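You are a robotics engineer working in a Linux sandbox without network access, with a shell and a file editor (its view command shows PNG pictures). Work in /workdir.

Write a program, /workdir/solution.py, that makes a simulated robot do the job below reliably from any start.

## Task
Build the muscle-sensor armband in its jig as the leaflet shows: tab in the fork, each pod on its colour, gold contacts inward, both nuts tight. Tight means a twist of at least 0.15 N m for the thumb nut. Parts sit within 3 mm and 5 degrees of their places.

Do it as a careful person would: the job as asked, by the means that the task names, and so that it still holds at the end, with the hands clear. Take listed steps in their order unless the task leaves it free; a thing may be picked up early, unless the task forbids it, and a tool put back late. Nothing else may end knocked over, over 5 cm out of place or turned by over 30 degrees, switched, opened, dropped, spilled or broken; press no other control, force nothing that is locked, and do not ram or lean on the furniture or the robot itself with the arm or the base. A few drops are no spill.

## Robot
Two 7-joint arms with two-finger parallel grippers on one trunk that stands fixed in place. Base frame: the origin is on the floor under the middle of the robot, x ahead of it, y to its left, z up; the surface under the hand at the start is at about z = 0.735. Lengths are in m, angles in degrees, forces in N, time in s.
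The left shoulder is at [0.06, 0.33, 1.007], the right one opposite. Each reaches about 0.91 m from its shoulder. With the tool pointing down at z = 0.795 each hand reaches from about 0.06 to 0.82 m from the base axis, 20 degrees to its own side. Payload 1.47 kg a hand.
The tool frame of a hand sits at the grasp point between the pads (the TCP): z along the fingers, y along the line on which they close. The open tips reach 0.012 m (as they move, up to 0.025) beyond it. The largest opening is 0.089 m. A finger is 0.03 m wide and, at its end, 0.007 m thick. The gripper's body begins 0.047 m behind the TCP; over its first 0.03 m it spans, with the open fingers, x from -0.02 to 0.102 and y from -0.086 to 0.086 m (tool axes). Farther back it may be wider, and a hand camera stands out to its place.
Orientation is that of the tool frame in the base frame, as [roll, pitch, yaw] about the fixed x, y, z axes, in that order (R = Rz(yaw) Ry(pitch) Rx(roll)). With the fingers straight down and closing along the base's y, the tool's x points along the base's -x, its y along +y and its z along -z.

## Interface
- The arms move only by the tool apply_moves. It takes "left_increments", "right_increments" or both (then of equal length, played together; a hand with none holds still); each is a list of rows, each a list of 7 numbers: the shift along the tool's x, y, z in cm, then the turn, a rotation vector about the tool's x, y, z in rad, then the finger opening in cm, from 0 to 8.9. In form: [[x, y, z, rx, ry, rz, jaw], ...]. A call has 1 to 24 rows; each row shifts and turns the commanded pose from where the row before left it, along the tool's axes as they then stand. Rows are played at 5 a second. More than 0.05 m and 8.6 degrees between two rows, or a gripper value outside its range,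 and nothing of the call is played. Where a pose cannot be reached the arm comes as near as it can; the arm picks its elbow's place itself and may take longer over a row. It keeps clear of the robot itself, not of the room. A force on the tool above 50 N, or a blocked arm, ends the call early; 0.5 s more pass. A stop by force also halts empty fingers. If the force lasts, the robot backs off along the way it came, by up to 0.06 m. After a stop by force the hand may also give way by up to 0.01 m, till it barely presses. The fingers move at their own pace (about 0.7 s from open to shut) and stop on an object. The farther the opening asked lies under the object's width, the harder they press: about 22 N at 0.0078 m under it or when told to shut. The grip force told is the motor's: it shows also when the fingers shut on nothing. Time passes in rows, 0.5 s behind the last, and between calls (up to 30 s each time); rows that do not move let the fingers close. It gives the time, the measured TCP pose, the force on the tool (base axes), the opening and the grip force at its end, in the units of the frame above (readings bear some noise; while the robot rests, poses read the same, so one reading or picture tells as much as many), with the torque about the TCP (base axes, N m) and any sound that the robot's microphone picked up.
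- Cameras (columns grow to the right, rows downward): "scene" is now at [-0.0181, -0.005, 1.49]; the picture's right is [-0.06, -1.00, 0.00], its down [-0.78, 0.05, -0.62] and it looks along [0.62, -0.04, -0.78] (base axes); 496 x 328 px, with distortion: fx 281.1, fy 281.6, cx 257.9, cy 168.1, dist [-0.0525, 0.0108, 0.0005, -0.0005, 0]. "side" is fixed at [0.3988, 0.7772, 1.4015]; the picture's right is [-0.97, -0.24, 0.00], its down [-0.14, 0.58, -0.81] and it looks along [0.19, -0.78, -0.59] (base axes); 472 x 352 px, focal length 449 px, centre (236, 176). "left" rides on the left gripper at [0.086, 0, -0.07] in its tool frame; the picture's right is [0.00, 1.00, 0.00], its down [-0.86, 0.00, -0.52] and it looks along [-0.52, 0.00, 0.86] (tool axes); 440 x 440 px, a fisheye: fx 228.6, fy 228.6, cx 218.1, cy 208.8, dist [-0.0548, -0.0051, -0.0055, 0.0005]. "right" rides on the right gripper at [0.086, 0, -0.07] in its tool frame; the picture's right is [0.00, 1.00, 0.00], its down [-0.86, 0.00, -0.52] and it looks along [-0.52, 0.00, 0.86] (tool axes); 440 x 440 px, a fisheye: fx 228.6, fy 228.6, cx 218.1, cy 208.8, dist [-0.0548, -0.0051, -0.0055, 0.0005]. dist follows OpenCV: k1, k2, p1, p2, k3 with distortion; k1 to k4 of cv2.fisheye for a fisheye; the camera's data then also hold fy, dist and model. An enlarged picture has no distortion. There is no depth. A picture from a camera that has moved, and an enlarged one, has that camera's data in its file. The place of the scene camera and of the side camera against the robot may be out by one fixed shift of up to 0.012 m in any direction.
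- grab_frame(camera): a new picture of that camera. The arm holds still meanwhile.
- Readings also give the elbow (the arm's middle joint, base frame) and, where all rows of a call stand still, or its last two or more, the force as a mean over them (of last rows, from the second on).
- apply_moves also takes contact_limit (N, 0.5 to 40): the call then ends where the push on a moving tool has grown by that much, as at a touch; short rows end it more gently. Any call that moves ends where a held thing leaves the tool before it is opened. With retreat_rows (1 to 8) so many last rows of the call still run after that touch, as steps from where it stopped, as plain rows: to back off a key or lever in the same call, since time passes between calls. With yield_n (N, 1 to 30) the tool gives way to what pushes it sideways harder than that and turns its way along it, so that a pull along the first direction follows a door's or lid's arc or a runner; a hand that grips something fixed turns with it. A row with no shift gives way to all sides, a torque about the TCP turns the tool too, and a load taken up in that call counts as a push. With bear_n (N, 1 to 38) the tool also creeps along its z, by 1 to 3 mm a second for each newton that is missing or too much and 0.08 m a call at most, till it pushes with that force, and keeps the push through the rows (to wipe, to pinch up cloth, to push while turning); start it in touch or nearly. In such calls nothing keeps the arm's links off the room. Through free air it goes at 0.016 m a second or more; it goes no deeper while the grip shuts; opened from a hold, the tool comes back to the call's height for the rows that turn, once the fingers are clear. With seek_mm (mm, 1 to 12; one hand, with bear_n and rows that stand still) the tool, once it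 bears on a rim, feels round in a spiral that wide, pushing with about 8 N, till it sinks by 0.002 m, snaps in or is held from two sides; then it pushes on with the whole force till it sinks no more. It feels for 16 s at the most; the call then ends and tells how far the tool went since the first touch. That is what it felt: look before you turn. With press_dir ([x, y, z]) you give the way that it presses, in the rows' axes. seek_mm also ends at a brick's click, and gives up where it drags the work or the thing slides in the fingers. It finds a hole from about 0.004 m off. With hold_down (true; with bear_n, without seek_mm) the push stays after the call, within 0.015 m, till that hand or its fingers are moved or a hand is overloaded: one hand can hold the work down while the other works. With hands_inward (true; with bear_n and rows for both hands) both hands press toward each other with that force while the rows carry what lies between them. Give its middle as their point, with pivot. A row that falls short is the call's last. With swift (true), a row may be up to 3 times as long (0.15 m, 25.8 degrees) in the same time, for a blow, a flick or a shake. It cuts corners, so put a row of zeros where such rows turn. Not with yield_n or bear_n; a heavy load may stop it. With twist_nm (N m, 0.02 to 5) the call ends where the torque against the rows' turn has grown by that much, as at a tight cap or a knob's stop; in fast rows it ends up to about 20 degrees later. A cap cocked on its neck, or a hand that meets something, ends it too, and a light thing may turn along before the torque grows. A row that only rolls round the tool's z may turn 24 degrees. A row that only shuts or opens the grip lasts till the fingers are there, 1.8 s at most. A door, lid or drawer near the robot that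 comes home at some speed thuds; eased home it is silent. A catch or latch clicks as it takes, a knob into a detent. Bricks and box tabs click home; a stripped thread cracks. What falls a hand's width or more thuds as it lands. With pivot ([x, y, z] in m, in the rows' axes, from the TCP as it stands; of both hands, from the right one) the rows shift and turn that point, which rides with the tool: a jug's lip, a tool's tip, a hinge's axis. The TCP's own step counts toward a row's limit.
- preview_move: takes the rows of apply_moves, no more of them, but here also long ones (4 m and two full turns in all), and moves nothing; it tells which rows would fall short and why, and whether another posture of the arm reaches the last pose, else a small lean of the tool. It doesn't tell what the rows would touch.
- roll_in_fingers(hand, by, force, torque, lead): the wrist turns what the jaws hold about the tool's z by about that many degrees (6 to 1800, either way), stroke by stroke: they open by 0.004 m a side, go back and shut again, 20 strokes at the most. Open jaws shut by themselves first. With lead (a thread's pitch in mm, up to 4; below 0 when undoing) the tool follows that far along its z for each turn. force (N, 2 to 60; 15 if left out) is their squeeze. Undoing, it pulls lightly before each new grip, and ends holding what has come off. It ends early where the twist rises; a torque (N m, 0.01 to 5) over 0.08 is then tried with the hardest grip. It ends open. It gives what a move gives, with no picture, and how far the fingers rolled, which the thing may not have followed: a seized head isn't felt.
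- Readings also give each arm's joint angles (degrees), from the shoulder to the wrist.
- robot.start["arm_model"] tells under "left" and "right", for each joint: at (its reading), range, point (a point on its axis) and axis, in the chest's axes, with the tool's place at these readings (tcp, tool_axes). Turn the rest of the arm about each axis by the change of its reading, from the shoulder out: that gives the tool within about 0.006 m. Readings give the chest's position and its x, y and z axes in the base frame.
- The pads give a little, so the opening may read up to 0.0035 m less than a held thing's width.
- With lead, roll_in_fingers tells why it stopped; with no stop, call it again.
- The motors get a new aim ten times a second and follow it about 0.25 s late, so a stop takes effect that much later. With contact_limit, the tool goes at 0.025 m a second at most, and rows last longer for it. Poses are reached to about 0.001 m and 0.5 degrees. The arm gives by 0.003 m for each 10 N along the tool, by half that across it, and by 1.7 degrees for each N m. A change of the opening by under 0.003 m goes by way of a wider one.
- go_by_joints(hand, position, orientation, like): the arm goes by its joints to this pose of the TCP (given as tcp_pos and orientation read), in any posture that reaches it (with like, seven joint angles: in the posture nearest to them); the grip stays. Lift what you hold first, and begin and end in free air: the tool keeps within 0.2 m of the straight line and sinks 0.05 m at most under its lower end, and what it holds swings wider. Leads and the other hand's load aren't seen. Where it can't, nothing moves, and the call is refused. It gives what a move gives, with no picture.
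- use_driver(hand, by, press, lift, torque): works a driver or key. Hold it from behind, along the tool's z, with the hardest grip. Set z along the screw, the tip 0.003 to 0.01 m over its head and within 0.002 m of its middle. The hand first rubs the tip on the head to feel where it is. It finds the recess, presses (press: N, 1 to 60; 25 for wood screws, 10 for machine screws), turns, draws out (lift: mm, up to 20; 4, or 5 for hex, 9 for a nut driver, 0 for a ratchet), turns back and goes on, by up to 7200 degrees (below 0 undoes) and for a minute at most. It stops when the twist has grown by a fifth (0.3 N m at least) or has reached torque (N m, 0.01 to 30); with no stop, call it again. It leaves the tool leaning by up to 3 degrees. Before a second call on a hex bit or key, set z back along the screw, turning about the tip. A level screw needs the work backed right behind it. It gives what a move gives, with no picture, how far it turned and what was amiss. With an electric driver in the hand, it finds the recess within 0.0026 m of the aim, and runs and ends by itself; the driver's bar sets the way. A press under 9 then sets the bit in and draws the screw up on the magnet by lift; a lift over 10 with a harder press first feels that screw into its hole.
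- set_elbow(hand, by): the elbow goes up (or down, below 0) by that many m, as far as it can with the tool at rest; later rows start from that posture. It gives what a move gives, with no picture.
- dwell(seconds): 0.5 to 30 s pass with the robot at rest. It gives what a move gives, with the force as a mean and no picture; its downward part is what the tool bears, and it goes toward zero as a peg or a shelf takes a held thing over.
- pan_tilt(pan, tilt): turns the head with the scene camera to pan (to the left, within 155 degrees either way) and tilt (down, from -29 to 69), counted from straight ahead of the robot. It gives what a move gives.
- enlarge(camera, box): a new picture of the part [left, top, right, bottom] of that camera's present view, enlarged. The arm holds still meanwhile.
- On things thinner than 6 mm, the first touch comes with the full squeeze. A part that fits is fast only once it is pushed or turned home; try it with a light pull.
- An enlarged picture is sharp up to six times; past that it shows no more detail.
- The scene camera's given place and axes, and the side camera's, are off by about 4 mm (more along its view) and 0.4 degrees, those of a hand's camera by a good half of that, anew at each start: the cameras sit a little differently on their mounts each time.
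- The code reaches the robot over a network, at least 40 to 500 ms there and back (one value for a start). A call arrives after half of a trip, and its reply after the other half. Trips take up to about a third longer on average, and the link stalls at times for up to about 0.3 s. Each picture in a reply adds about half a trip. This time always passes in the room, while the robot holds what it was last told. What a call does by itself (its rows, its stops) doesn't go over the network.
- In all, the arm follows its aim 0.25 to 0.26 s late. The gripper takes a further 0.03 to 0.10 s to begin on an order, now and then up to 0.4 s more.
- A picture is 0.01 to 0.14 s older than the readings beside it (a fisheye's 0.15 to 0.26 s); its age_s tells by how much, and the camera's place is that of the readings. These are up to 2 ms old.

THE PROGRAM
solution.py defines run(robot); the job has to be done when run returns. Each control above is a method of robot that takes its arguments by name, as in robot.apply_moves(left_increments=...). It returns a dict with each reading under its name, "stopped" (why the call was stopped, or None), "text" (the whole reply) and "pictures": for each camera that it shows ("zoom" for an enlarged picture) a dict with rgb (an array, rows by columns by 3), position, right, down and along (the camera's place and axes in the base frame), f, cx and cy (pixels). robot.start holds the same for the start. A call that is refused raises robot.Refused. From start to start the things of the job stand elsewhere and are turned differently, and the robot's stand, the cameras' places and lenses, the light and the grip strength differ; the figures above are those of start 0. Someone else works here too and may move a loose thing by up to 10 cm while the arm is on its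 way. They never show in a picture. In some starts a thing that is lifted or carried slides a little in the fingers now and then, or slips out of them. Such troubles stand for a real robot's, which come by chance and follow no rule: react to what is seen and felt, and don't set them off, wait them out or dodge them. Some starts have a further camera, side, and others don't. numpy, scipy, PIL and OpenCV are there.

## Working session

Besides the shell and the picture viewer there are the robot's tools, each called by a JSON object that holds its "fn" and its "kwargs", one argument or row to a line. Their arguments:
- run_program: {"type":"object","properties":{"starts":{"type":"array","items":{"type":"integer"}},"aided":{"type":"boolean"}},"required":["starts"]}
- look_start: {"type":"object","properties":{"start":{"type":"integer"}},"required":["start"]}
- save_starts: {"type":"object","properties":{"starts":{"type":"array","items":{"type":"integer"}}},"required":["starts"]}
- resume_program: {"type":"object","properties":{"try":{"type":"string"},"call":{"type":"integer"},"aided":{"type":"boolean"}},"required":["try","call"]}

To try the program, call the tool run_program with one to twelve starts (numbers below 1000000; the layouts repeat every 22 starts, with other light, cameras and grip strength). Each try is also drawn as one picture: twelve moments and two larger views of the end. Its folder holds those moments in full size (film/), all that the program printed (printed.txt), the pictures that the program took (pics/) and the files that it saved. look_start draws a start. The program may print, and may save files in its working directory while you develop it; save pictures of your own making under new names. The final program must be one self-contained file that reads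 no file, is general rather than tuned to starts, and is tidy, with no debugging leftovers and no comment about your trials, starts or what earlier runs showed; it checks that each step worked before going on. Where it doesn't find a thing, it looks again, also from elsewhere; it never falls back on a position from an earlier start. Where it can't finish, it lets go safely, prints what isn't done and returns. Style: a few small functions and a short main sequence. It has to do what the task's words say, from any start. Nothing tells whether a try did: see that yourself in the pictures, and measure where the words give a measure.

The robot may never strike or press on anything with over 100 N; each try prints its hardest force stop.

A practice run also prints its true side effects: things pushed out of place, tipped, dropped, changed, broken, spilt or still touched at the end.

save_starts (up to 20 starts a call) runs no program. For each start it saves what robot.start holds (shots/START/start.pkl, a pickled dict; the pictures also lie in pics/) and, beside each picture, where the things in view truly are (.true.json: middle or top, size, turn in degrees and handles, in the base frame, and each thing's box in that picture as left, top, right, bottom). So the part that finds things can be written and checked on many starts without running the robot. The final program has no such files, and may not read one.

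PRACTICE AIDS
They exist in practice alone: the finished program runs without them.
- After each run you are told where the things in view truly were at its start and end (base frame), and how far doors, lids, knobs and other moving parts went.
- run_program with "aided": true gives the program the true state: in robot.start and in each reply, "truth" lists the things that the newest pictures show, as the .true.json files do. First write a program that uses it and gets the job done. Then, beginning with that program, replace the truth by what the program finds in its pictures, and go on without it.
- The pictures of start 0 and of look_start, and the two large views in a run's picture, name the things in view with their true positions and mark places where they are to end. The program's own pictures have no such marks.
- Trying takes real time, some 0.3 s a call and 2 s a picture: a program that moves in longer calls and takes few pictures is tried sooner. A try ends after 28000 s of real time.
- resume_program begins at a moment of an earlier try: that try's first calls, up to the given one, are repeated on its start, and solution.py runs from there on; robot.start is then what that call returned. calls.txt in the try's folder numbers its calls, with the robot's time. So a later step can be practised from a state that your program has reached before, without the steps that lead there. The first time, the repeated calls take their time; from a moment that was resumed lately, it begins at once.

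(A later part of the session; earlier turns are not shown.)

View /workdir/v/m.png

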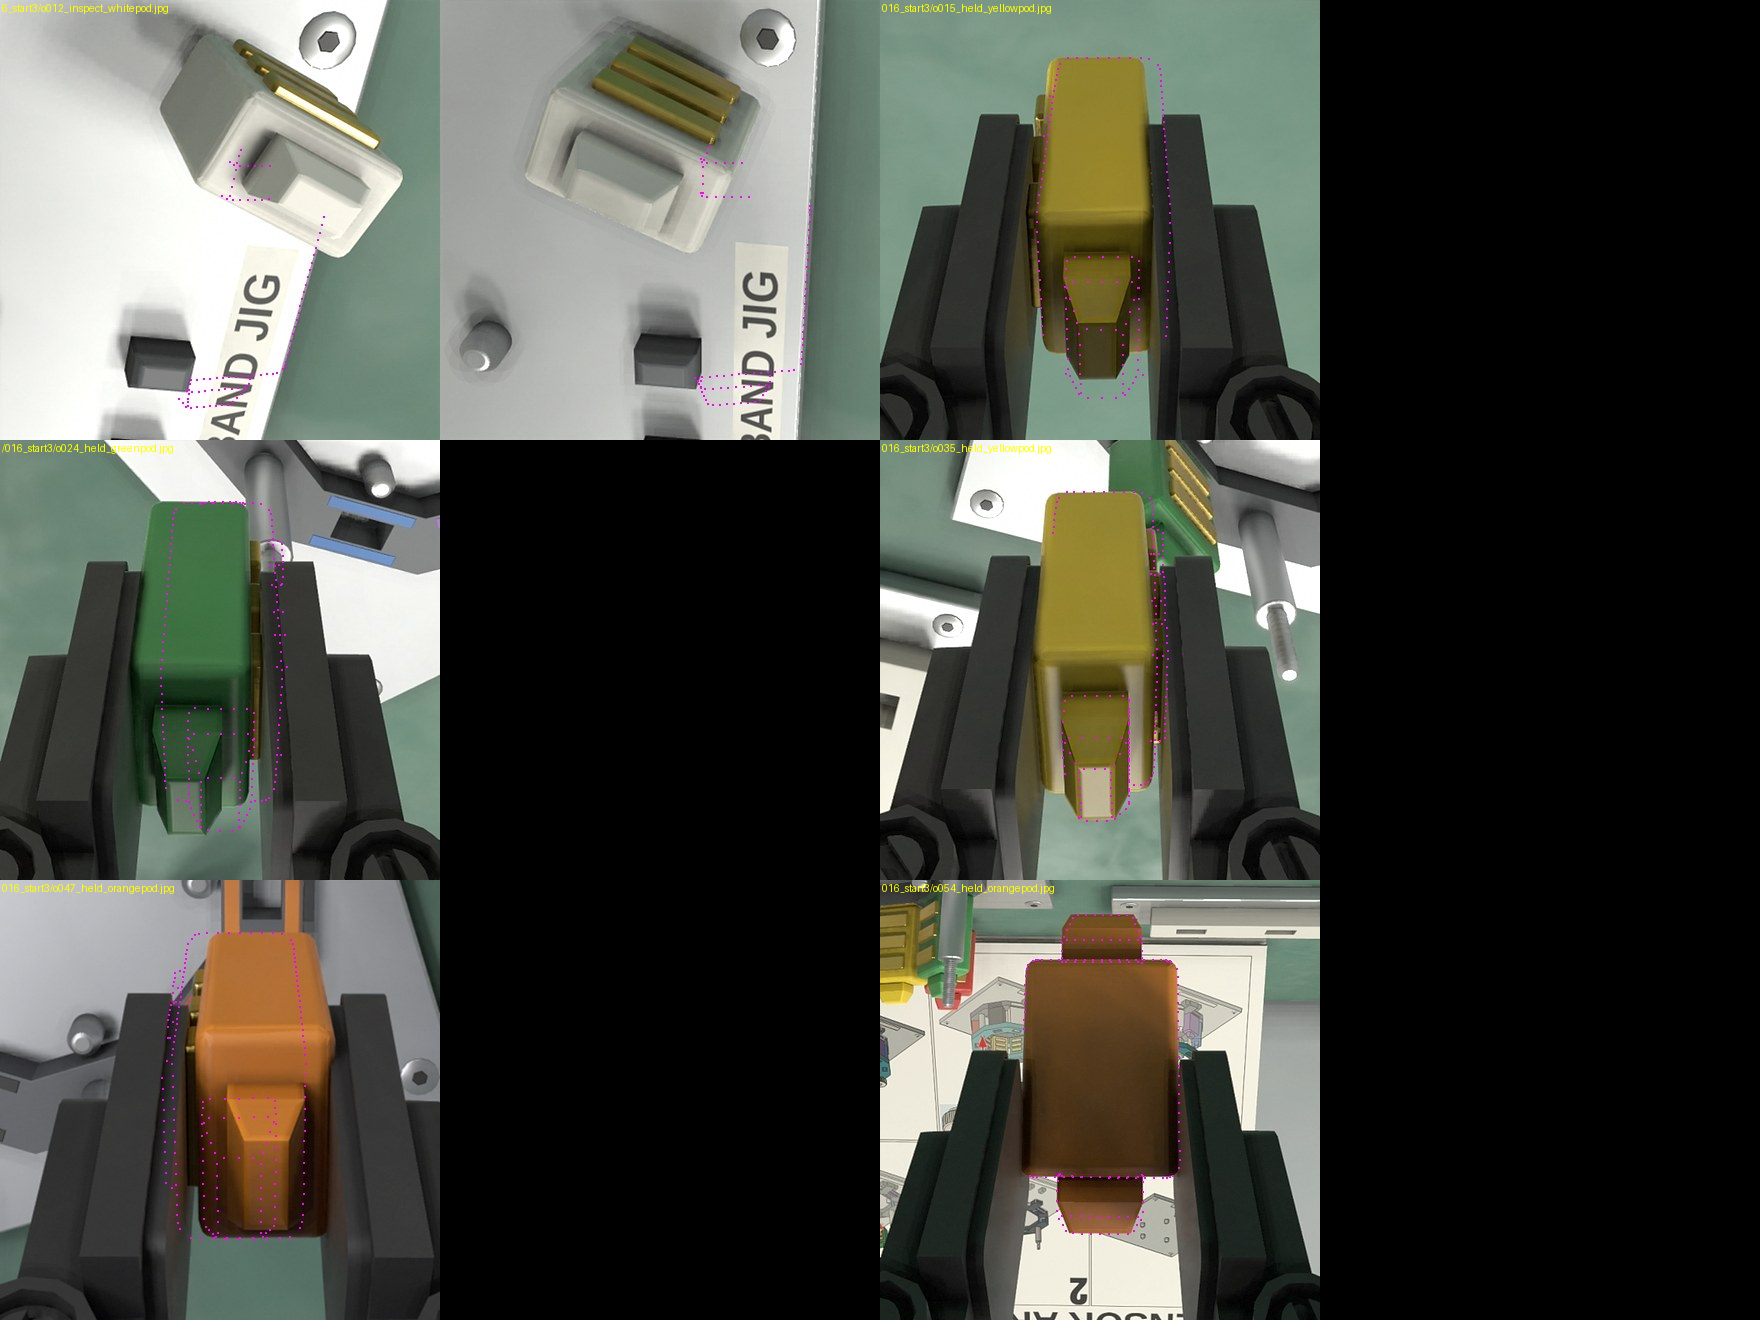

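View /workdir/runs/016_start3/o013_survey.jpg

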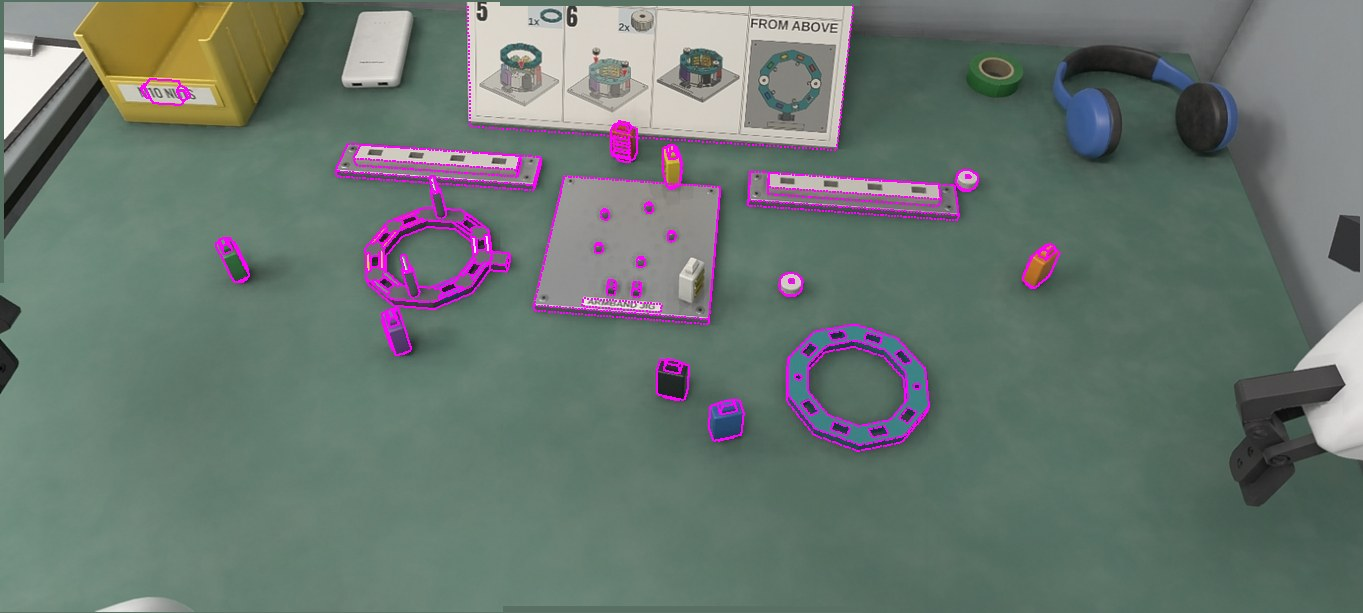

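```bash
cd /workdir && ls && wc -l src/*.py && cat build.sh && cat src/a_geometry.py
```

```text
__pycache__
build.sh
dev
pics
runs
shots
solution.py
src
src_v2
start0
tools
v
  257 src/a_geometry.py
  294 src/b_vision.py
  208 src/c_robot.py
  308 src/d_cell.py
  305 src/e_task.py
 1372 total
#!/bin/bash
# build.sh [dev [extra.py]]
cd /workdir; cat src/*.py > solution.py
if [ "$1" = dev ]; then cat dev/hook.py >> solution.py; [ -n "$2" ] && cat $2 >> solution.py; fi
python3 -m pyflakes solution.py 2>/dev/null | grep -v "redefinition of unused '_'"; python3 -m py_compile solution.py; wc -l solution.py
"""Builds the muscle-sensor armband in its jig.

The parts are found by fitting their shapes to camera pictures. Each is then picked, measured in
the fingers, set in its place and looked at again. Poses are 4 x 4 matrices in the base frame.
"""
import itertools
from collections import namedtuple
from contextlib import suppress

import cv2
import numpy as np
from numpy.lib.stride_tricks import sliding_window_view
from scipy.linalg import block_diag
from scipy.spatial import cKDTree
from scipy.spatial.transform import Rotation

X, Y, Z = np.eye(3)
DOWN = np.diag([-1.0, 1, -1])
TABLE = 0.735
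PLATE = 0.008
# The pods in the leaflet's order, each with the angle of its slot in the ring.
SLOTS = dict(green=144, yellow=108, orange=72, red=36, black=324, white=288, purple=252, blue=216)
PITCH_CIRCLE = 53
# A tint is log(red / green), log(blue / green) and log(brightness). Those of the COLOURS are given
# less the table's, in shade and in sheen.
TABLE_TINT = -0.25, -0.13
COLOURS = dict(
    table=[(0, 0, -0.4), (0.03, 0, 0.15)], green=[(-0.45, -0.45, -0.35), (-0.17, -0.27, 0.15)],
    yellow=[(0.42, -1.15, 0.1), (0.38, -0.6, 0.55)], orange=[(0.85, -0.82, -0.05), (0.68, -0.38, 0.4)],
    red=[(1.25, -0.03, -0.3), (0.93, 0.05, 0.15)], black=[(0.21, 0.11, -1.1), (0.25, 0.12, -0.45)],
    white=[(0.27, 0.07, 0.35), (0.28, 0.08, 0.85)], purple=[(0.62, 0.78, -0.2), (0.52, 0.58, 0.25)],
    blue=[(-0.3, 0.6, -0.25), (-0.08, 0.48, 0.15)], teal=[(-0.6, 0.14, -0.6), (-0.45, 0.13, 0.15)],
    gold=[(0.35, -0.35, -0.45), (0.42, -0.45, 0.1)], steel=[(0.27, 0.11, 0.05), (0.27, 0.11, 0.45)],
    slate=[(0.22, 0.12, -0.6), (0.26, 0.14, 0.07)])


# ---------------------------------------------------------------- poses

def unit(v):
    return v / (np.linalg.norm(v, axis=-1, keepdims=True) + 1e-12)


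def turn(vector):
    return cv2.Rodrigues(np.asarray(vector, float))[0]


def about(axis, degrees):
    return turn(axis * np.radians(degrees))


def rotvec(R):
    return Rotation.from_matrix(R).as_rotvec()


def angle(a, b):
    return np.degrees(np.arccos(np.clip(unit(a) @ unit(b), -1, 1)))


def pose(p=(0, 0, 0), R=np.eye(3)):
    T = np.eye(4)
    T[:3, :3], T[:3, 3] = R, p
    return T


def carry(T, points):
    return points @ T[:3, :3].T + T[:3, 3]


def raised(T, height):
    return pose(height * Z) @ T


def turned(T, R, pivot):
    return pose(pivot - R @ pivot, R) @ T


inv = np.linalg.inv


# ---------------------------------------------------------------- shapes (given in mm, kept in m)

def rect(width, depth, z, x=0, y=0, radius=0):
    corners = np.array([[1, -1, 0], [1, 1, 0], [-1, 1, 0], [-1, -1, 0]])
    points = corners * [width / 2 - radius, depth / 2 - radius, 0] + [x, y, z]
    if radius:
        a = np.radians(np.arange(16) // 4 * 90 + np.arange(16) % 4 * 30 - 90)
        points = np.repeat(points, 4, 0) + radius * np.c_[np.cos(a), np.sin(a), 0 * a]
    return points


def disc(radius, z, x=0, y=0, sides=20):
    a = (np.arange(sides) + 0.5) * 2 * np.pi / sides
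    return np.c_[x + radius * np.cos(a), y + radius * np.sin(a), z + 0 * a]


def hidden(points, eye, solids):
    """Which points one of the convex solids (rows of plane normal and offset) hides from the eye."""
    out = np.zeros(len(points), bool)
    for planes in solids:
        a = points @ planes[:, :3].T - planes[:, 3] + 1e-4
        b = eye @ planes[:, :3].T - planes[:, 3] + 1e-4
        t = a / np.where(a == b, 1e-12, a - b)
        out |= np.where(a > b, t, 0).max(1) < np.where(a > b, 1, t).min(1)
    return out


def placed(solids, T):
    return [np.c_[s[:, :3] @ T[:3, :3].T, s[:, 3] + s[:, :3] @ T[:3, :3].T @ T[:3, 3]] for s in solids]


class Shape:
    """Points along a thing's edges, coloured spots on its faces, the solids that it fills, and the
    half turns after which it looks nearly the same."""

    def __init__(self, colour, pitch=1.5):
        self.colour, self.pitch = colour, pitch
        self.edges, self.spots, self.solids, self.flips = [], [], [], []

    def edge(self, a, b, normal, other, scale=0):
        """An edge between two faces. Inside the outline a blunt one shows only above some scale (px / m)."""
        n, scale = max(1, round(np.linalg.norm(b - a) / self.pitch)), scale if normal @ other > 0.6 else 0
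        for t in (np.arange(n) + 0.5) / n:
            self.edges.append(np.r_[(a + t * (b - a)) / 1000, (b - a) / n / 1000, normal, other, scale])

    def paint(self, quad, colour, normal=Z):
        a, b, c, d = quad
        m, n = (round(np.linalg.norm(side) / self.pitch / 2.5 + 0.2) for side in (b - a, d - a))
        for s, t in itertools.product((np.arange(m) + 0.5) / max(m, 1), (np.arange(n) + 0.5) / max(n, 1)):
            p = (1 - t) * (a + s * (b - a)) + t * (d + s * (c - d))
            self.spots.append(np.r_[p / 1000, normal, list(COLOURS).index(colour)])

    def mark(self, outline, colour=None, normal=Z):
        for a, b in zip(outline, np.roll(outline, -1, 0)):
            self.edge(a, b, normal, normal)
        if colour:
            self.paint(outline, colour)

    def loft(self, levels, colour=None, edges=True, solid=True, scale=np.inf):
        """A body through outlines at rising heights; clockwise outlines make a hole."""
        V = np.array(levels, float)
        W = np.roll(V, -1, 1)
        N = unit(np.cross(W[:-1] - V[:-1] + W[1:] - V[1:], V[1:] - V[:-1]))
        M = np.concatenate([0 * N[:1] - Z, N, 0 * N[:1] + Z])
        for i, k in np.ndindex(V.shape[:2]) if edges else ():
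            self.edge(V[i, k], W[i, k], M[i, k], M[i + 1, k], scale)
            if i < len(N):
                self.edge(V[i, k], V[i + 1, k], N[i, k - 1], N[i, k], scale)
        for i, k in np.ndindex(N.shape[:2]) if colour else ():
            self.paint([V[i, k], W[i, k], W[i + 1, k], V[i + 1, k]], colour, N[i, k])
        if solid:
            normals = np.r_[N.reshape(-1, 3), [-Z, Z]]
            anchors = np.r_[V[:-1].reshape(-1, 3), V[[0, -1], 0]] / 1000
            self.solids.append(np.c_[normals, (normals * anchors).sum(1)])

    def finish(self):
        self.edges, self.spots = np.array(self.edges), np.array(self.spots)
        self.cloud = np.r_[self.edges[:, :3], self.spots[:, :3]]
        self.middle = np.array([0, 0, self.cloud[:, 2].max() / 2])
        self.radius = np.linalg.norm(self.cloud - self.middle, axis=1).max()
        return self

    def seen(self, eye, scale):
        """The edge points and the spots that show from the eye; edges inside the outline count less."""
        E, S = self.edges, self.spots
        a, b = (((eye - E[:, :3]) * E[:, k:k + 3]).sum(1) > 0 for k in (6, 9))
        E = E[(a != b) | (a & b & (E[:, 12] < scale))]
        E[hidden(E[:, :3], self.middle + 9 * (self.middle - eye), self.solids), 3:6] *= 0.45
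        S = S[(unit(eye - S[:, :3]) * S[:, 3:6]).sum(1) > 0.2]
        return [rows[~hidden(rows[:, :3], eye, self.solids)] for rows in (E, S)]


def pod_shape(colour):
    """A sensor pod on its foot tenon, which has the shorter chamfer; the gold contacts face -y."""
    s, r = Shape(colour), 2.05
    rounding = [(r * np.sin(a) + 0.01, r - r * np.cos(a)) for a in np.radians([0, 30, 60, 90])]
    levels = [(c, 9.3 + h) for c, h in rounding] + [(c, 45.3 - h) for c, h in rounding[::-1]]
    s.loft([rect(26 - 2 * (r - c), 15 - 2 * (r - c), z, radius=c) for c, z in levels], colour, solid=False)
    s.loft([rect(24.8, 13.8, z) for z in (9.9, 44.7)], edges=False)
    s.loft([rect(10.6, 3.8, 0), rect(14, 8, 3), rect(14, 8, 9.3)], scale=2500)
    s.loft([rect(14, 8, 45.3), rect(14, 8, 49.2), rect(10.2, 4.6, 54)], scale=2500)
    for end in (-1, 1):
        s.paint(rect(22, 11, 27.3 + 18 * end), colour, end * Z)
        s.loft([rect(14.2, 8.2, z + 20.5 * end) for z in (24.8, 29.8)], colour, edges=False, solid=False)
    for z in (17.3, 27.2, 37.1):
        s.loft([rect(17.5, 2.5, z + h, y=-7.75) for h in (-2.8, 2.8)], 'gold')
    s.flips = [turned(np.eye(4), about(axis, 180), 0.0273 * Z) for axis in (Y, Z, X)]
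    return s.finish()


def band_shape(colour):
    """The ten-sided band that both rings are made of."""
    s = Shape(colour, 2)
    outer, inner = ([disc(r / np.cos(np.pi / 10), z, sides=10) for z in (0, 10)] for r in (62, 44))
    s.loft(outer, solid=False)
    s.loft([level[::-1] for level in inner], colour, solid=False)
    for k in range(10):
        s.loft([[o[k - 1], o[k], i[k], i[k - 1]] for o, i in zip(outer, inner)], edges=False)
        s.paint(rect(16, 6, 10, x=56) @ about(Z, 36 * k + 18).T, colour)
    for a in SLOTS.values():
        s.mark(rect(8.5, 14.6, 10, x=PITCH_CIRCLE) @ about(Z, a).T)
    return s


def pod_ring_shape():
    """The pod ring with its studs along x and its tab toward -y."""
    s = band_shape('slate')
    for (colour, a), x in itertools.product(SLOTS.items(), (46.15, 59.35)):
        s.mark(rect(4.1, 24, 10.2, x=x) @ about(Z, a).T, colour)
    s.loft([rect(16, 17, z, y=-72.5) for z in (0, 10)])
    for x in (-PITCH_CIRCLE, PITCH_CIRCLE):
        s.loft([disc(5, z, x, sides=12) for z in (10, 46.5)])
        s.loft([disc(r, z, x, sides=10) for r, z in ((2.45, 46.5), (2.45, 64.5), (1.45, 65.5))])
    return s.finish()


def top_ring_shape():
    s = band_shape('teal')
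    for x in (-PITCH_CIRCLE, PITCH_CIRCLE):
        s.mark(disc(3.1, 10, x, sides=12))
    return s.finish()


def nut_shape():
    s = Shape('white', 1)
    s.loft([disc(8, 0), disc(8, 5)])
    s.loft([disc(10.9, 5), disc(10.9, 13.4), disc(10.3, 14)], 'white')
    s.mark(disc(2.7, 14))
    s.mark(disc(2.7, 0), normal=-Z)
    for a in range(0, 360, 60):
        s.paint(rect(4, 4, 14, x=7) @ about(Z, a).T, 'white')
        s.paint(rect(4, 4, 0, x=5.5) @ about(Z, a).T, 'white', -Z)
    s.flips = [turned(np.eye(4), about(Y, 180), 0.007 * Z)]
    return s.finish()


def jig_shape():
    """The jig's plate with its pins, its fork toward -y and its label, and the two racks beside it."""
    s = Shape('steel', 3)
    s.loft([rect(169, 179.2, z, y=-10) for z in (0, 8)])
    s.paint(rect(160, 160, 8, y=-4), 'steel')
    s.mark(rect(76, 10, 8.2, y=-91.2), 'white')
    for a in range(0, 360, 72):
        x, y, _ = about(Z, a) @ X * 39.6
        s.loft([disc(4, 8, x, y, 12), disc(4, 15.1, x, y, 12), disc(1.85, 18, x, y, 12)])
    for side in (-1, 1):
        s.loft([rect(7.75 - c, 11.7 - c, z, 12.35 * side, -73.5) for c, z in ((0, 8), (0, 14.9), (2.4, 18.3))])
        s.loft([rect(219, 44.2, z, 225 * side, 85) for z in (0, 8)])
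        s.loft([rect(179.5, 22, z, 225 * side, 85) for z in (8, 18.3)])
        s.paint(rect(176, 20, 18.3, 225 * side, 85), 'white')
    return s.finish()


def leaflet_shape():
    """The leaflet's board, leaning back toward +y from its foot."""
    s = Shape('white', 4)
    s.loft([rect(418, 4, 0, y=2), rect(418, 4, 265, y=145)], 'white')
    return s.finish()
```

```bash
cd /workdir && cat src/b_vision.py
```

```text
# ---------------------------------------------------------------- seeing

def sample(image, uv):
    uv = uv.astype('f4')
    return cv2.remap(image, uv[..., 0], uv[..., 1], cv2.INTER_LINEAR, borderMode=cv2.BORDER_REPLICATE)


def tints(rgb):
    rgb = rgb.astype('f4') + 10
    return np.log(np.stack([rgb[..., 0] / rgb[..., 1], rgb[..., 2] / rgb[..., 1], rgb.mean(-1)], -1))


def table_tint(camera, rgb):
    """The table's tint in a picture, and how much brightness may count: little if it shows no table."""
    tint = tints(rgb[::4, ::4]).reshape(-1, 3)
    table = tint[np.abs(tint[:, :2] - TABLE_TINT).max(1) < 0.15]
    if len(table) > len(tint) / 10:
        camera.cast = np.median(table[:, :2], 0)
        return np.float32([*camera.cast, np.median(table[:, 2]), 2.5])
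    return np.float32([*camera.cast, np.median(tint[:, 2]) - 0.2, 0.8])


def likeness(rgb, table):
    """How well each pixel fits each of the COLOURS: 1 for the one that it fits best."""
    weights = np.float32([6, 6, table[3]])
    known, tint = np.float32(list(COLOURS.values())) * weights, (tints(rgb) - table[:3]) * weights
    cost = np.minimum(*((known[:, k] ** 2).sum(1) - 2 * tint @ known[:, k].T for k in (0, 1)))
    return np.exp((cost.min(-1, keepdims=True) - cost) / 2)


class View:
    """A picture without distortion; its camera's mount corrects the pose that the robot told."""

    def __init__(self, camera, told, f, centre, rgb, hands=(), table=None):
        self.camera, self.told, self.f, self.centre, self.rgb = camera, told, f, np.array(centre), rgb
        self.hands, self.tone = hands, np.sqrt(rgb.astype('f4') + 8)
        self.table = table_tint(camera, rgb) if table is None else table

    @property
    def pose(self):
        return self.told @ self.camera.mount

    def project(self, points):
        d = carry(inv(self.pose), points)
        return self.centre + self.f * d[..., :2] / np.maximum(d[..., 2:], 1e-3)

    def scale(self, point):
        """Pixels to the metre at this point."""
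        return self.f / carry(inv(self.pose), point)[2]

    def holds(self, uv, border=2):
        return ((uv > border) & (uv < np.array(self.rgb.shape[1::-1]) - 1 - border)).all(-1)

    def crop(self, point, radius, scale):
        k, half = min(1, scale / self.scale(point)), int(radius * min(scale, self.scale(point))) + 4
        shift = half - k * self.project(point)
        size = int(2 * half / k) + 9
        corner = np.round(self.project(point)) - size // 2
        rgb = cv2.getRectSubPix(self.rgb, (size | 1, size | 1), tuple(corner + size // 2))
        rgb = cv2.GaussianBlur(rgb, (0, 0), 0.45 / k) if k < 0.8 else rgb
        rgb = cv2.warpAffine(rgb, np.c_[k * np.eye(2), shift + k * corner], (2 * half + 1, 2 * half + 1))
        return View(self.camera, self.told, k * self.f, k * self.centre + shift, rgb, self.hands, self.table)

    def colours(self, uv):
        return likeness(sample(self.rgb, uv), self.table)

    def outline(self, shape, T, blockers=()):
        """What should show of a shape: edge points with their pixel places, normals and lengths
        (mm); spots with their pixel places, colours and weights; and the share that is in sight."""
        eye, scale, blockers = self.pose[:3, 3], self.scale(T[:3, 3]), [*blockers, *self.hands]
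        E, S = shape.seen(carry(inv(T), eye), scale)
        P, Q = carry(T, E[:, :3]), carry(T, S[:, :3])
        uv, st = self.project(P), self.project(Q)
        along = self.project(P + E[:, 3:6] @ T[:3, :3].T) - uv
        length = np.linalg.norm(along, axis=1) * 1000 / scale
        area = shape.pitch ** 2 * (unit(eye - Q) * (S[:, 3:6] @ T[:3, :3].T)).sum(1)
        i, k = self.holds(uv) & ~hidden(P, eye, blockers), self.holds(st) & ~hidden(Q, eye, blockers)
        edges = E[i, :3], uv[i], unit(along[i])[:, ::-1] * [1, -1], length[i]
        return edges, (st[k], S[k, 6].astype(int), area[k]), i.mean() if i.any() else 0

    def nearest_edges(self, uv, normal, reach):
        """How far along each normal the picture has an edge, and how clear it is (0 to 1)."""
        blur, k = max(0.7, reach / 5), np.arange(-reach - 2, reach + 3)
        line, side = uv[:, None] + k[:, None] * normal[:, None], normal[:, None, ::-1] * [1, -1]
        tone = cv2.GaussianBlur(self.tone, (0, 0), blur)
        profile = sum(sample(tone, line + a * side) for a in (-blur, 0, blur)) / 3
        g = np.linalg.norm(profile[:, 2:] - profile[:, :-2], axis=2) * max(blur, 1.2)
        a, b, c, k = g[:, :-2], g[:, 1:-1], g[:, 2:], k[2:-2]
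        peak = np.where((b >= a) & (b > c), b, 0)
        best = np.arange(len(uv)), (np.sqrt(peak) * np.exp(-(k / reach) ** 2)).argmax(1)
        fine = np.clip(0.5 * (a - c)[best] / np.minimum((a - 2 * b + c)[best], -1e-6), -1, 1)
        return k[best[1]] + fine, np.clip(peak[best] / 0.5, 0, 1)


def slide(view, shape, guesses, radius):
    """Slides each guessed pose over the picture to where edges and colours agree best. Yields how
    well they agree, and the ray from the camera to the shape's middle."""
    middle = carry(guesses[0], shape.middle)
    view = view.crop(middle, 1.5 * shape.radius + radius, np.clip(34 / shape.radius, 700, 2000))
    tone, n = cv2.GaussianBlur(view.tone, (0, 0), 0.7), int(radius * view.scale(middle)) + 1
    gv, gu = np.gradient(tone, axis=(0, 1))
    edges = np.array([np.linalg.norm(gu * np.cos(a) + gv * np.sin(a), axis=2) for a in np.arange(8) * np.pi / 8])
    edges = np.clip((edges - 0.8 * np.roll(edges, 4, 0)) / 0.35, 0, 1)
    edges = [(e + cv2.dilate(e, np.ones((3, 3)))) / 2 for e in edges]
    maps = np.r_[edges, likeness(view.rgb, view.table).transpose(2, 0, 1)].astype('f4') - 0.4
    windows = sliding_window_view(np.pad(maps, ((0, 0), (n, n), (n, n))), (2 * n + 1, 2 * n + 1), (1, 2))
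    for T in guesses:
        (_, uv, normal, length), (st, colour, area), _ = view.outline(shape, T)
        way = np.round(np.arctan2(normal[:, 1], normal[:, 0]) * 8 / np.pi).astype(int) % 8
        u, v = np.round(np.r_[uv, st]).astype(int).T
        merit = np.tensordot(np.float32(np.r_[length, area]), windows[np.r_[way, 8 + colour], v, u], 1)
        pixel = view.project(carry(T, shape.middle)) + np.unravel_index(merit.argmax(), merit.shape)[::-1] - n
        yield merit.max(), unit(view.pose[:3, :3] @ np.r_[pixel - view.centre, view.f])


def meeting_point(eyes, rays, near):
    """Where rays meet; one ray alone meets the level of the given point."""
    across = [np.eye(3) - np.outer(ray, ray) for ray in rays] + [np.outer(Z, Z) / 500]
    return np.linalg.solve(sum(across), sum(A @ p for A, p in zip(across, [*eyes, near])))


def slack(mm, degrees, R=np.eye(3)):
    """How far a pose may be off along and about each of three axes."""
    return block_diag(R * mm / 1000, R * np.radians(degrees))


ON_FLOOR, UNEVEN, ANYHOW = slack([20, 20, 0.1], [0.01, 0.01, 10]), slack([10, 10, 3], [2, 2, 10]), slack(10, 10)
SURE, FAIR, POOR = 0.72, 0.5, 0.3


def fit(views, shape, T, play, blockers=(), mount_play=np.zeros((6, 6)), reaches=(2.5, 1.5, 0.8, 0.5)):
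    """Brings the shape's edges onto those of the pictures, sought within ever smaller reaches (mm).
    The camera's mount may be given some play too."""
    play, moved, camera = block_diag(play, mount_play), np.zeros(12), views[0].camera
    for reach in reaches:
        middle, rows = carry(T, shape.middle), []
        for view in views:
            points, uv, normal, length = view.outline(shape, T, blockers)[0]
            if len(uv):
                scale, eye, P = view.scale(middle), view.pose, carry(T, points)
                pixels = max(2, round(reach * scale / 1000))
                off, clear = view.nearest_edges(uv, normal, pixels)
                d = carry(inv(eye), P)
                g = view.f * np.c_[normal, -(normal * d[:, :2]).sum(1) / d[:, 2]] / d[:, 2:]
                w = g @ eye[:3, :3].T
                rows.append(np.c_[w, np.cross(P - middle, w), -g, -np.cross(d, g), off,
                                  clear * length / 2, np.full(len(uv), pixels / 3)])
        if not rows:
            break
        rows, step = np.concatenate(rows), np.zeros(12)
        J, (off, weight, width) = rows[:, :12] @ play, rows[:, 12:].T
        for _ in range(6):
            w = weight / (1 + ((J @ step - off) / width) ** 2) ** 2
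            step = np.linalg.solve(J.T @ (J * w[:, None]) + np.eye(12), J.T @ (w * off) - moved)
        moved, step = moved + step, play @ step
        T = pose(step[:3]) @ turned(T, turn(step[3:6]), middle)
        camera.mount = camera.mount @ pose(step[6:9], turn(step[9:]))
    return T


def judge(view, shape, T, blockers=()):
    """How well a pose explains the picture: a merit to compare poses by, and a grade from 0 to 1."""
    (_, uv, normal, length), (st, colour, area), share = view.outline(shape, T, blockers)
    if share < 0.1 or not len(st):
        return 0, 0
    width = max(1.2, view.scale(T[:3, 3]) * 0.0004)
    off, clear = view.nearest_edges(uv, normal, round(2 * width))
    edge = clear * np.exp(-(off / width) ** 2)
    tint = view.colours(st[None])[0, np.arange(len(st)), colour]
    own = area * (colour == list(COLOURS).index(shape.colour)) + 1e-9
    grade = np.average(edge, weights=length) * np.average(tint, weights=own) ** 0.5 * min(1, share / 0.45)
    return length @ (edge - 0.5) + area @ (tint - 0.4), grade


Match = namedtuple('Match', 'pose merit grade')


def best_match(views, shape, starts, play, blockers=()):
    """The best of the fits from these poses."""
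    fits = (fit(views, shape, T, play, blockers) for T in starts)
    return max((Match(T, *np.mean([judge(view, shape, T, blockers) for view in views], 0)) for T in fits),
               key=lambda match: match.merit)


def locate(views, shape, guesses, radius, play, blockers=(), tries=4, also=()):
    """The best match within a radius of the guesses, or right at one of the further poses."""
    slid, starts = zip(guesses, *(slide(view, shape, guesses, radius) for view in views)), list(also)
    spread = play[:3, :3] @ play[:3, :3].T
    follow = spread @ inv(spread + 5e-7 * np.eye(3))
    for T, *hits in sorted(slid, key=lambda row: -sum(merit for merit, _ in row[1:]))[:tries]:
        middle = carry(T, shape.middle)
        met = meeting_point([view.pose[:3, 3] for view in views], [ray for _, ray in hits], middle)
        starts.append(pose(follow @ (met - middle)) @ T)
    return best_match(views, shape, starts, play, blockers)


def align(views, shape, T, play, blockers):
    """Fits a shape's pose and the mount of the camera to its views from several sides."""
    camera, shift, step = views[0].camera, play[:3, :3], np.zeros(6)
    guesses = [raised(T, height) for height in (-0.007, 0, 0.007)]
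    seen = [locate([view], shape, guesses, 0.025, slack([20, 20, 10], [0.2, 0.2, 1]), blockers).pose for view in views]
    off = np.concatenate([(P - T)[:3, 3] for P in seen]) * 1000
    J = np.concatenate([np.c_[1000 * shift, -3 * view.pose[:3, :3]] for view in views])
    for width in (50, 10, 5, 2, 2):
        weight = 1 / (1 + ((J @ step - off) / width) ** 2)
        step = np.linalg.solve(J.T @ (J * weight[:, None]) + np.eye(6), J.T @ (weight * off))
    camera.mount = camera.mount @ pose(0.003 * step[3:])
    return fit(views, shape, pose(shift @ step[:3]) @ T, play, blockers, slack(2, 0.1), (3, 2, 2, 1.5, 1, 0.8, 0.5, 0.5))


def way_round(views, shape, match, flips, play, blockers):
    """The match, or one of its flips if that is clearly better."""
    other = best_match(views, shape, [match.pose @ flip for flip in flips], play, blockers) if flips else match
    return other if other.merit > match.merit + 2 and other.grade > match.grade else match


def tipped(shape, T):
    """The poses that tip a shape a little to all sides."""
    return [turned(T, turn(0.005 / shape.radius * np.array(tip)), carry(T, shape.middle))
            for tip in itertools.product((0, -1, 1, -2, 2), (0, -1, 1, -2, 2), (0, -1, 1))]


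def tumbled(shape, T):
    """Poses of all orientations about a shape's middle."""
    return [pose(carry(T, shape.middle) - R @ shape.middle, R) for R in Rotation.random(500, random_state=0).as_matrix()]


def recognise(views, shape, expected, guesses, blockers):
    """The match for a shape that should be in an expected pose, but may lie otherwise or lean on something."""
    match, good = locate(views, shape, guesses, 0.02, UNEVEN, blockers, also=expected), 0.66 if shape.flips else FAIR
    for vary, anew in ((tipped, True), (tumbled if shape.flips else tipped, False), (tipped, False), (None, False)):
        match = way_round(views, shape, match, shape.flips, UNEVEN, blockers)
        if match.grade > good or vary is None:
            return match
        guesses = vary(shape, expected[0] if anew else match.pose)
        match = locate(views, shape, guesses, 0.025, ANYHOW, blockers, 6, [match.pose])


def stitch(camera, pictures, hands=()):
    """One view from enlarged pictures that a camera took from one place."""
    first = pictures[0]
    f, boxes = first['f'], []
    for p in pictures:
        boxes.append((np.array([[0, 0], p['rgb'].shape[1::-1]]) - [p['cx'], p['cy']]) * f / p['f'])
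    low = np.min(boxes, (0, 1))
    size = np.round(np.max(boxes, (0, 1)) - low).astype(int)
    rgb, filled = np.zeros((*size[::-1], 3), 'f4'), np.zeros(size[::-1], bool)
    for p, box in zip(pictures, boxes):
        M = np.c_[np.eye(2) * f / p['f'], box[0] - low]
        tile = cv2.warpAffine(np.float32(p['rgb']) + 1, M, size, borderMode=cv2.BORDER_REPLICATE)
        inside = cv2.warpAffine(np.ones(p['rgb'].shape[:2], 'u1'), M, size, flags=cv2.INTER_NEAREST) > 0
        gain = np.median(rgb[inside & filled] / tile[inside & filled]) if (inside & filled).any() else 1
        rgb[~filled] = gain * tile[~filled]
        filled |= inside
    return View(camera, picture_pose(first), f, -low, rgb - 1, hands)


def picture_pose(picture):
    axes = np.array([picture['right'], picture['down'], picture['along']]).T
    return pose(picture['position'], Rotation.from_matrix(axes).as_matrix())


def table_map(view, colour, height=0):
    """A grid over the table, and how much of the colour the view shows at each of its points."""
    grid = np.stack(np.meshgrid(np.arange(0.25, 1, 0.004), np.arange(-0.55, 0.7, 0.004), TABLE + height), -1)[:, :, 0]
    uv = view.project(grid)
    return grid, view.colours(uv)[..., list(COLOURS).index(colour)] * view.holds(uv)


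def likely_places(view, shape):
    """The places where the shape's colour gathers in a patch or band of its size, best first."""
    grid, colour = table_map(view, shape.colour, shape.spots[:, 2].mean())
    own = shape.spots[shape.spots[:, 6] == list(COLOURS).index(shape.colour)]
    low, high = np.percentile(np.linalg.norm(own[:, :2], axis=1), (0, 90)) / 0.004
    r = np.hypot(*np.mgrid[-32:33, -32:33])
    inside, outside = (r > low - 2) & (r < high), (r > high + 2) & (r < high + 6) | (r < low - 4)
    heat = cv2.filter2D(colour, -1, inside / inside.sum() - 0.8 * outside / outside.sum())
    for _ in range(40):
        if heat.max() < 0.22:
            return
        place = grid.reshape(-1, 3)[heat.argmax()]
        heat[np.abs(grid - place).max(2) < max(0.022, shape.radius / 2)] = 0
        yield place


def resting(shape, place, floor, rests, yaws):
    """The poses in which a shape may rest with its middle over a place."""
    poses = []
    for rest, yaw in itertools.product(rests, yaws):
        R = about(Z, yaw) @ rest
        poses.append(pose([*(place - R @ shape.middle)[:2], floor - (shape.cloud @ R[2]).min()], R))
    return poses
```

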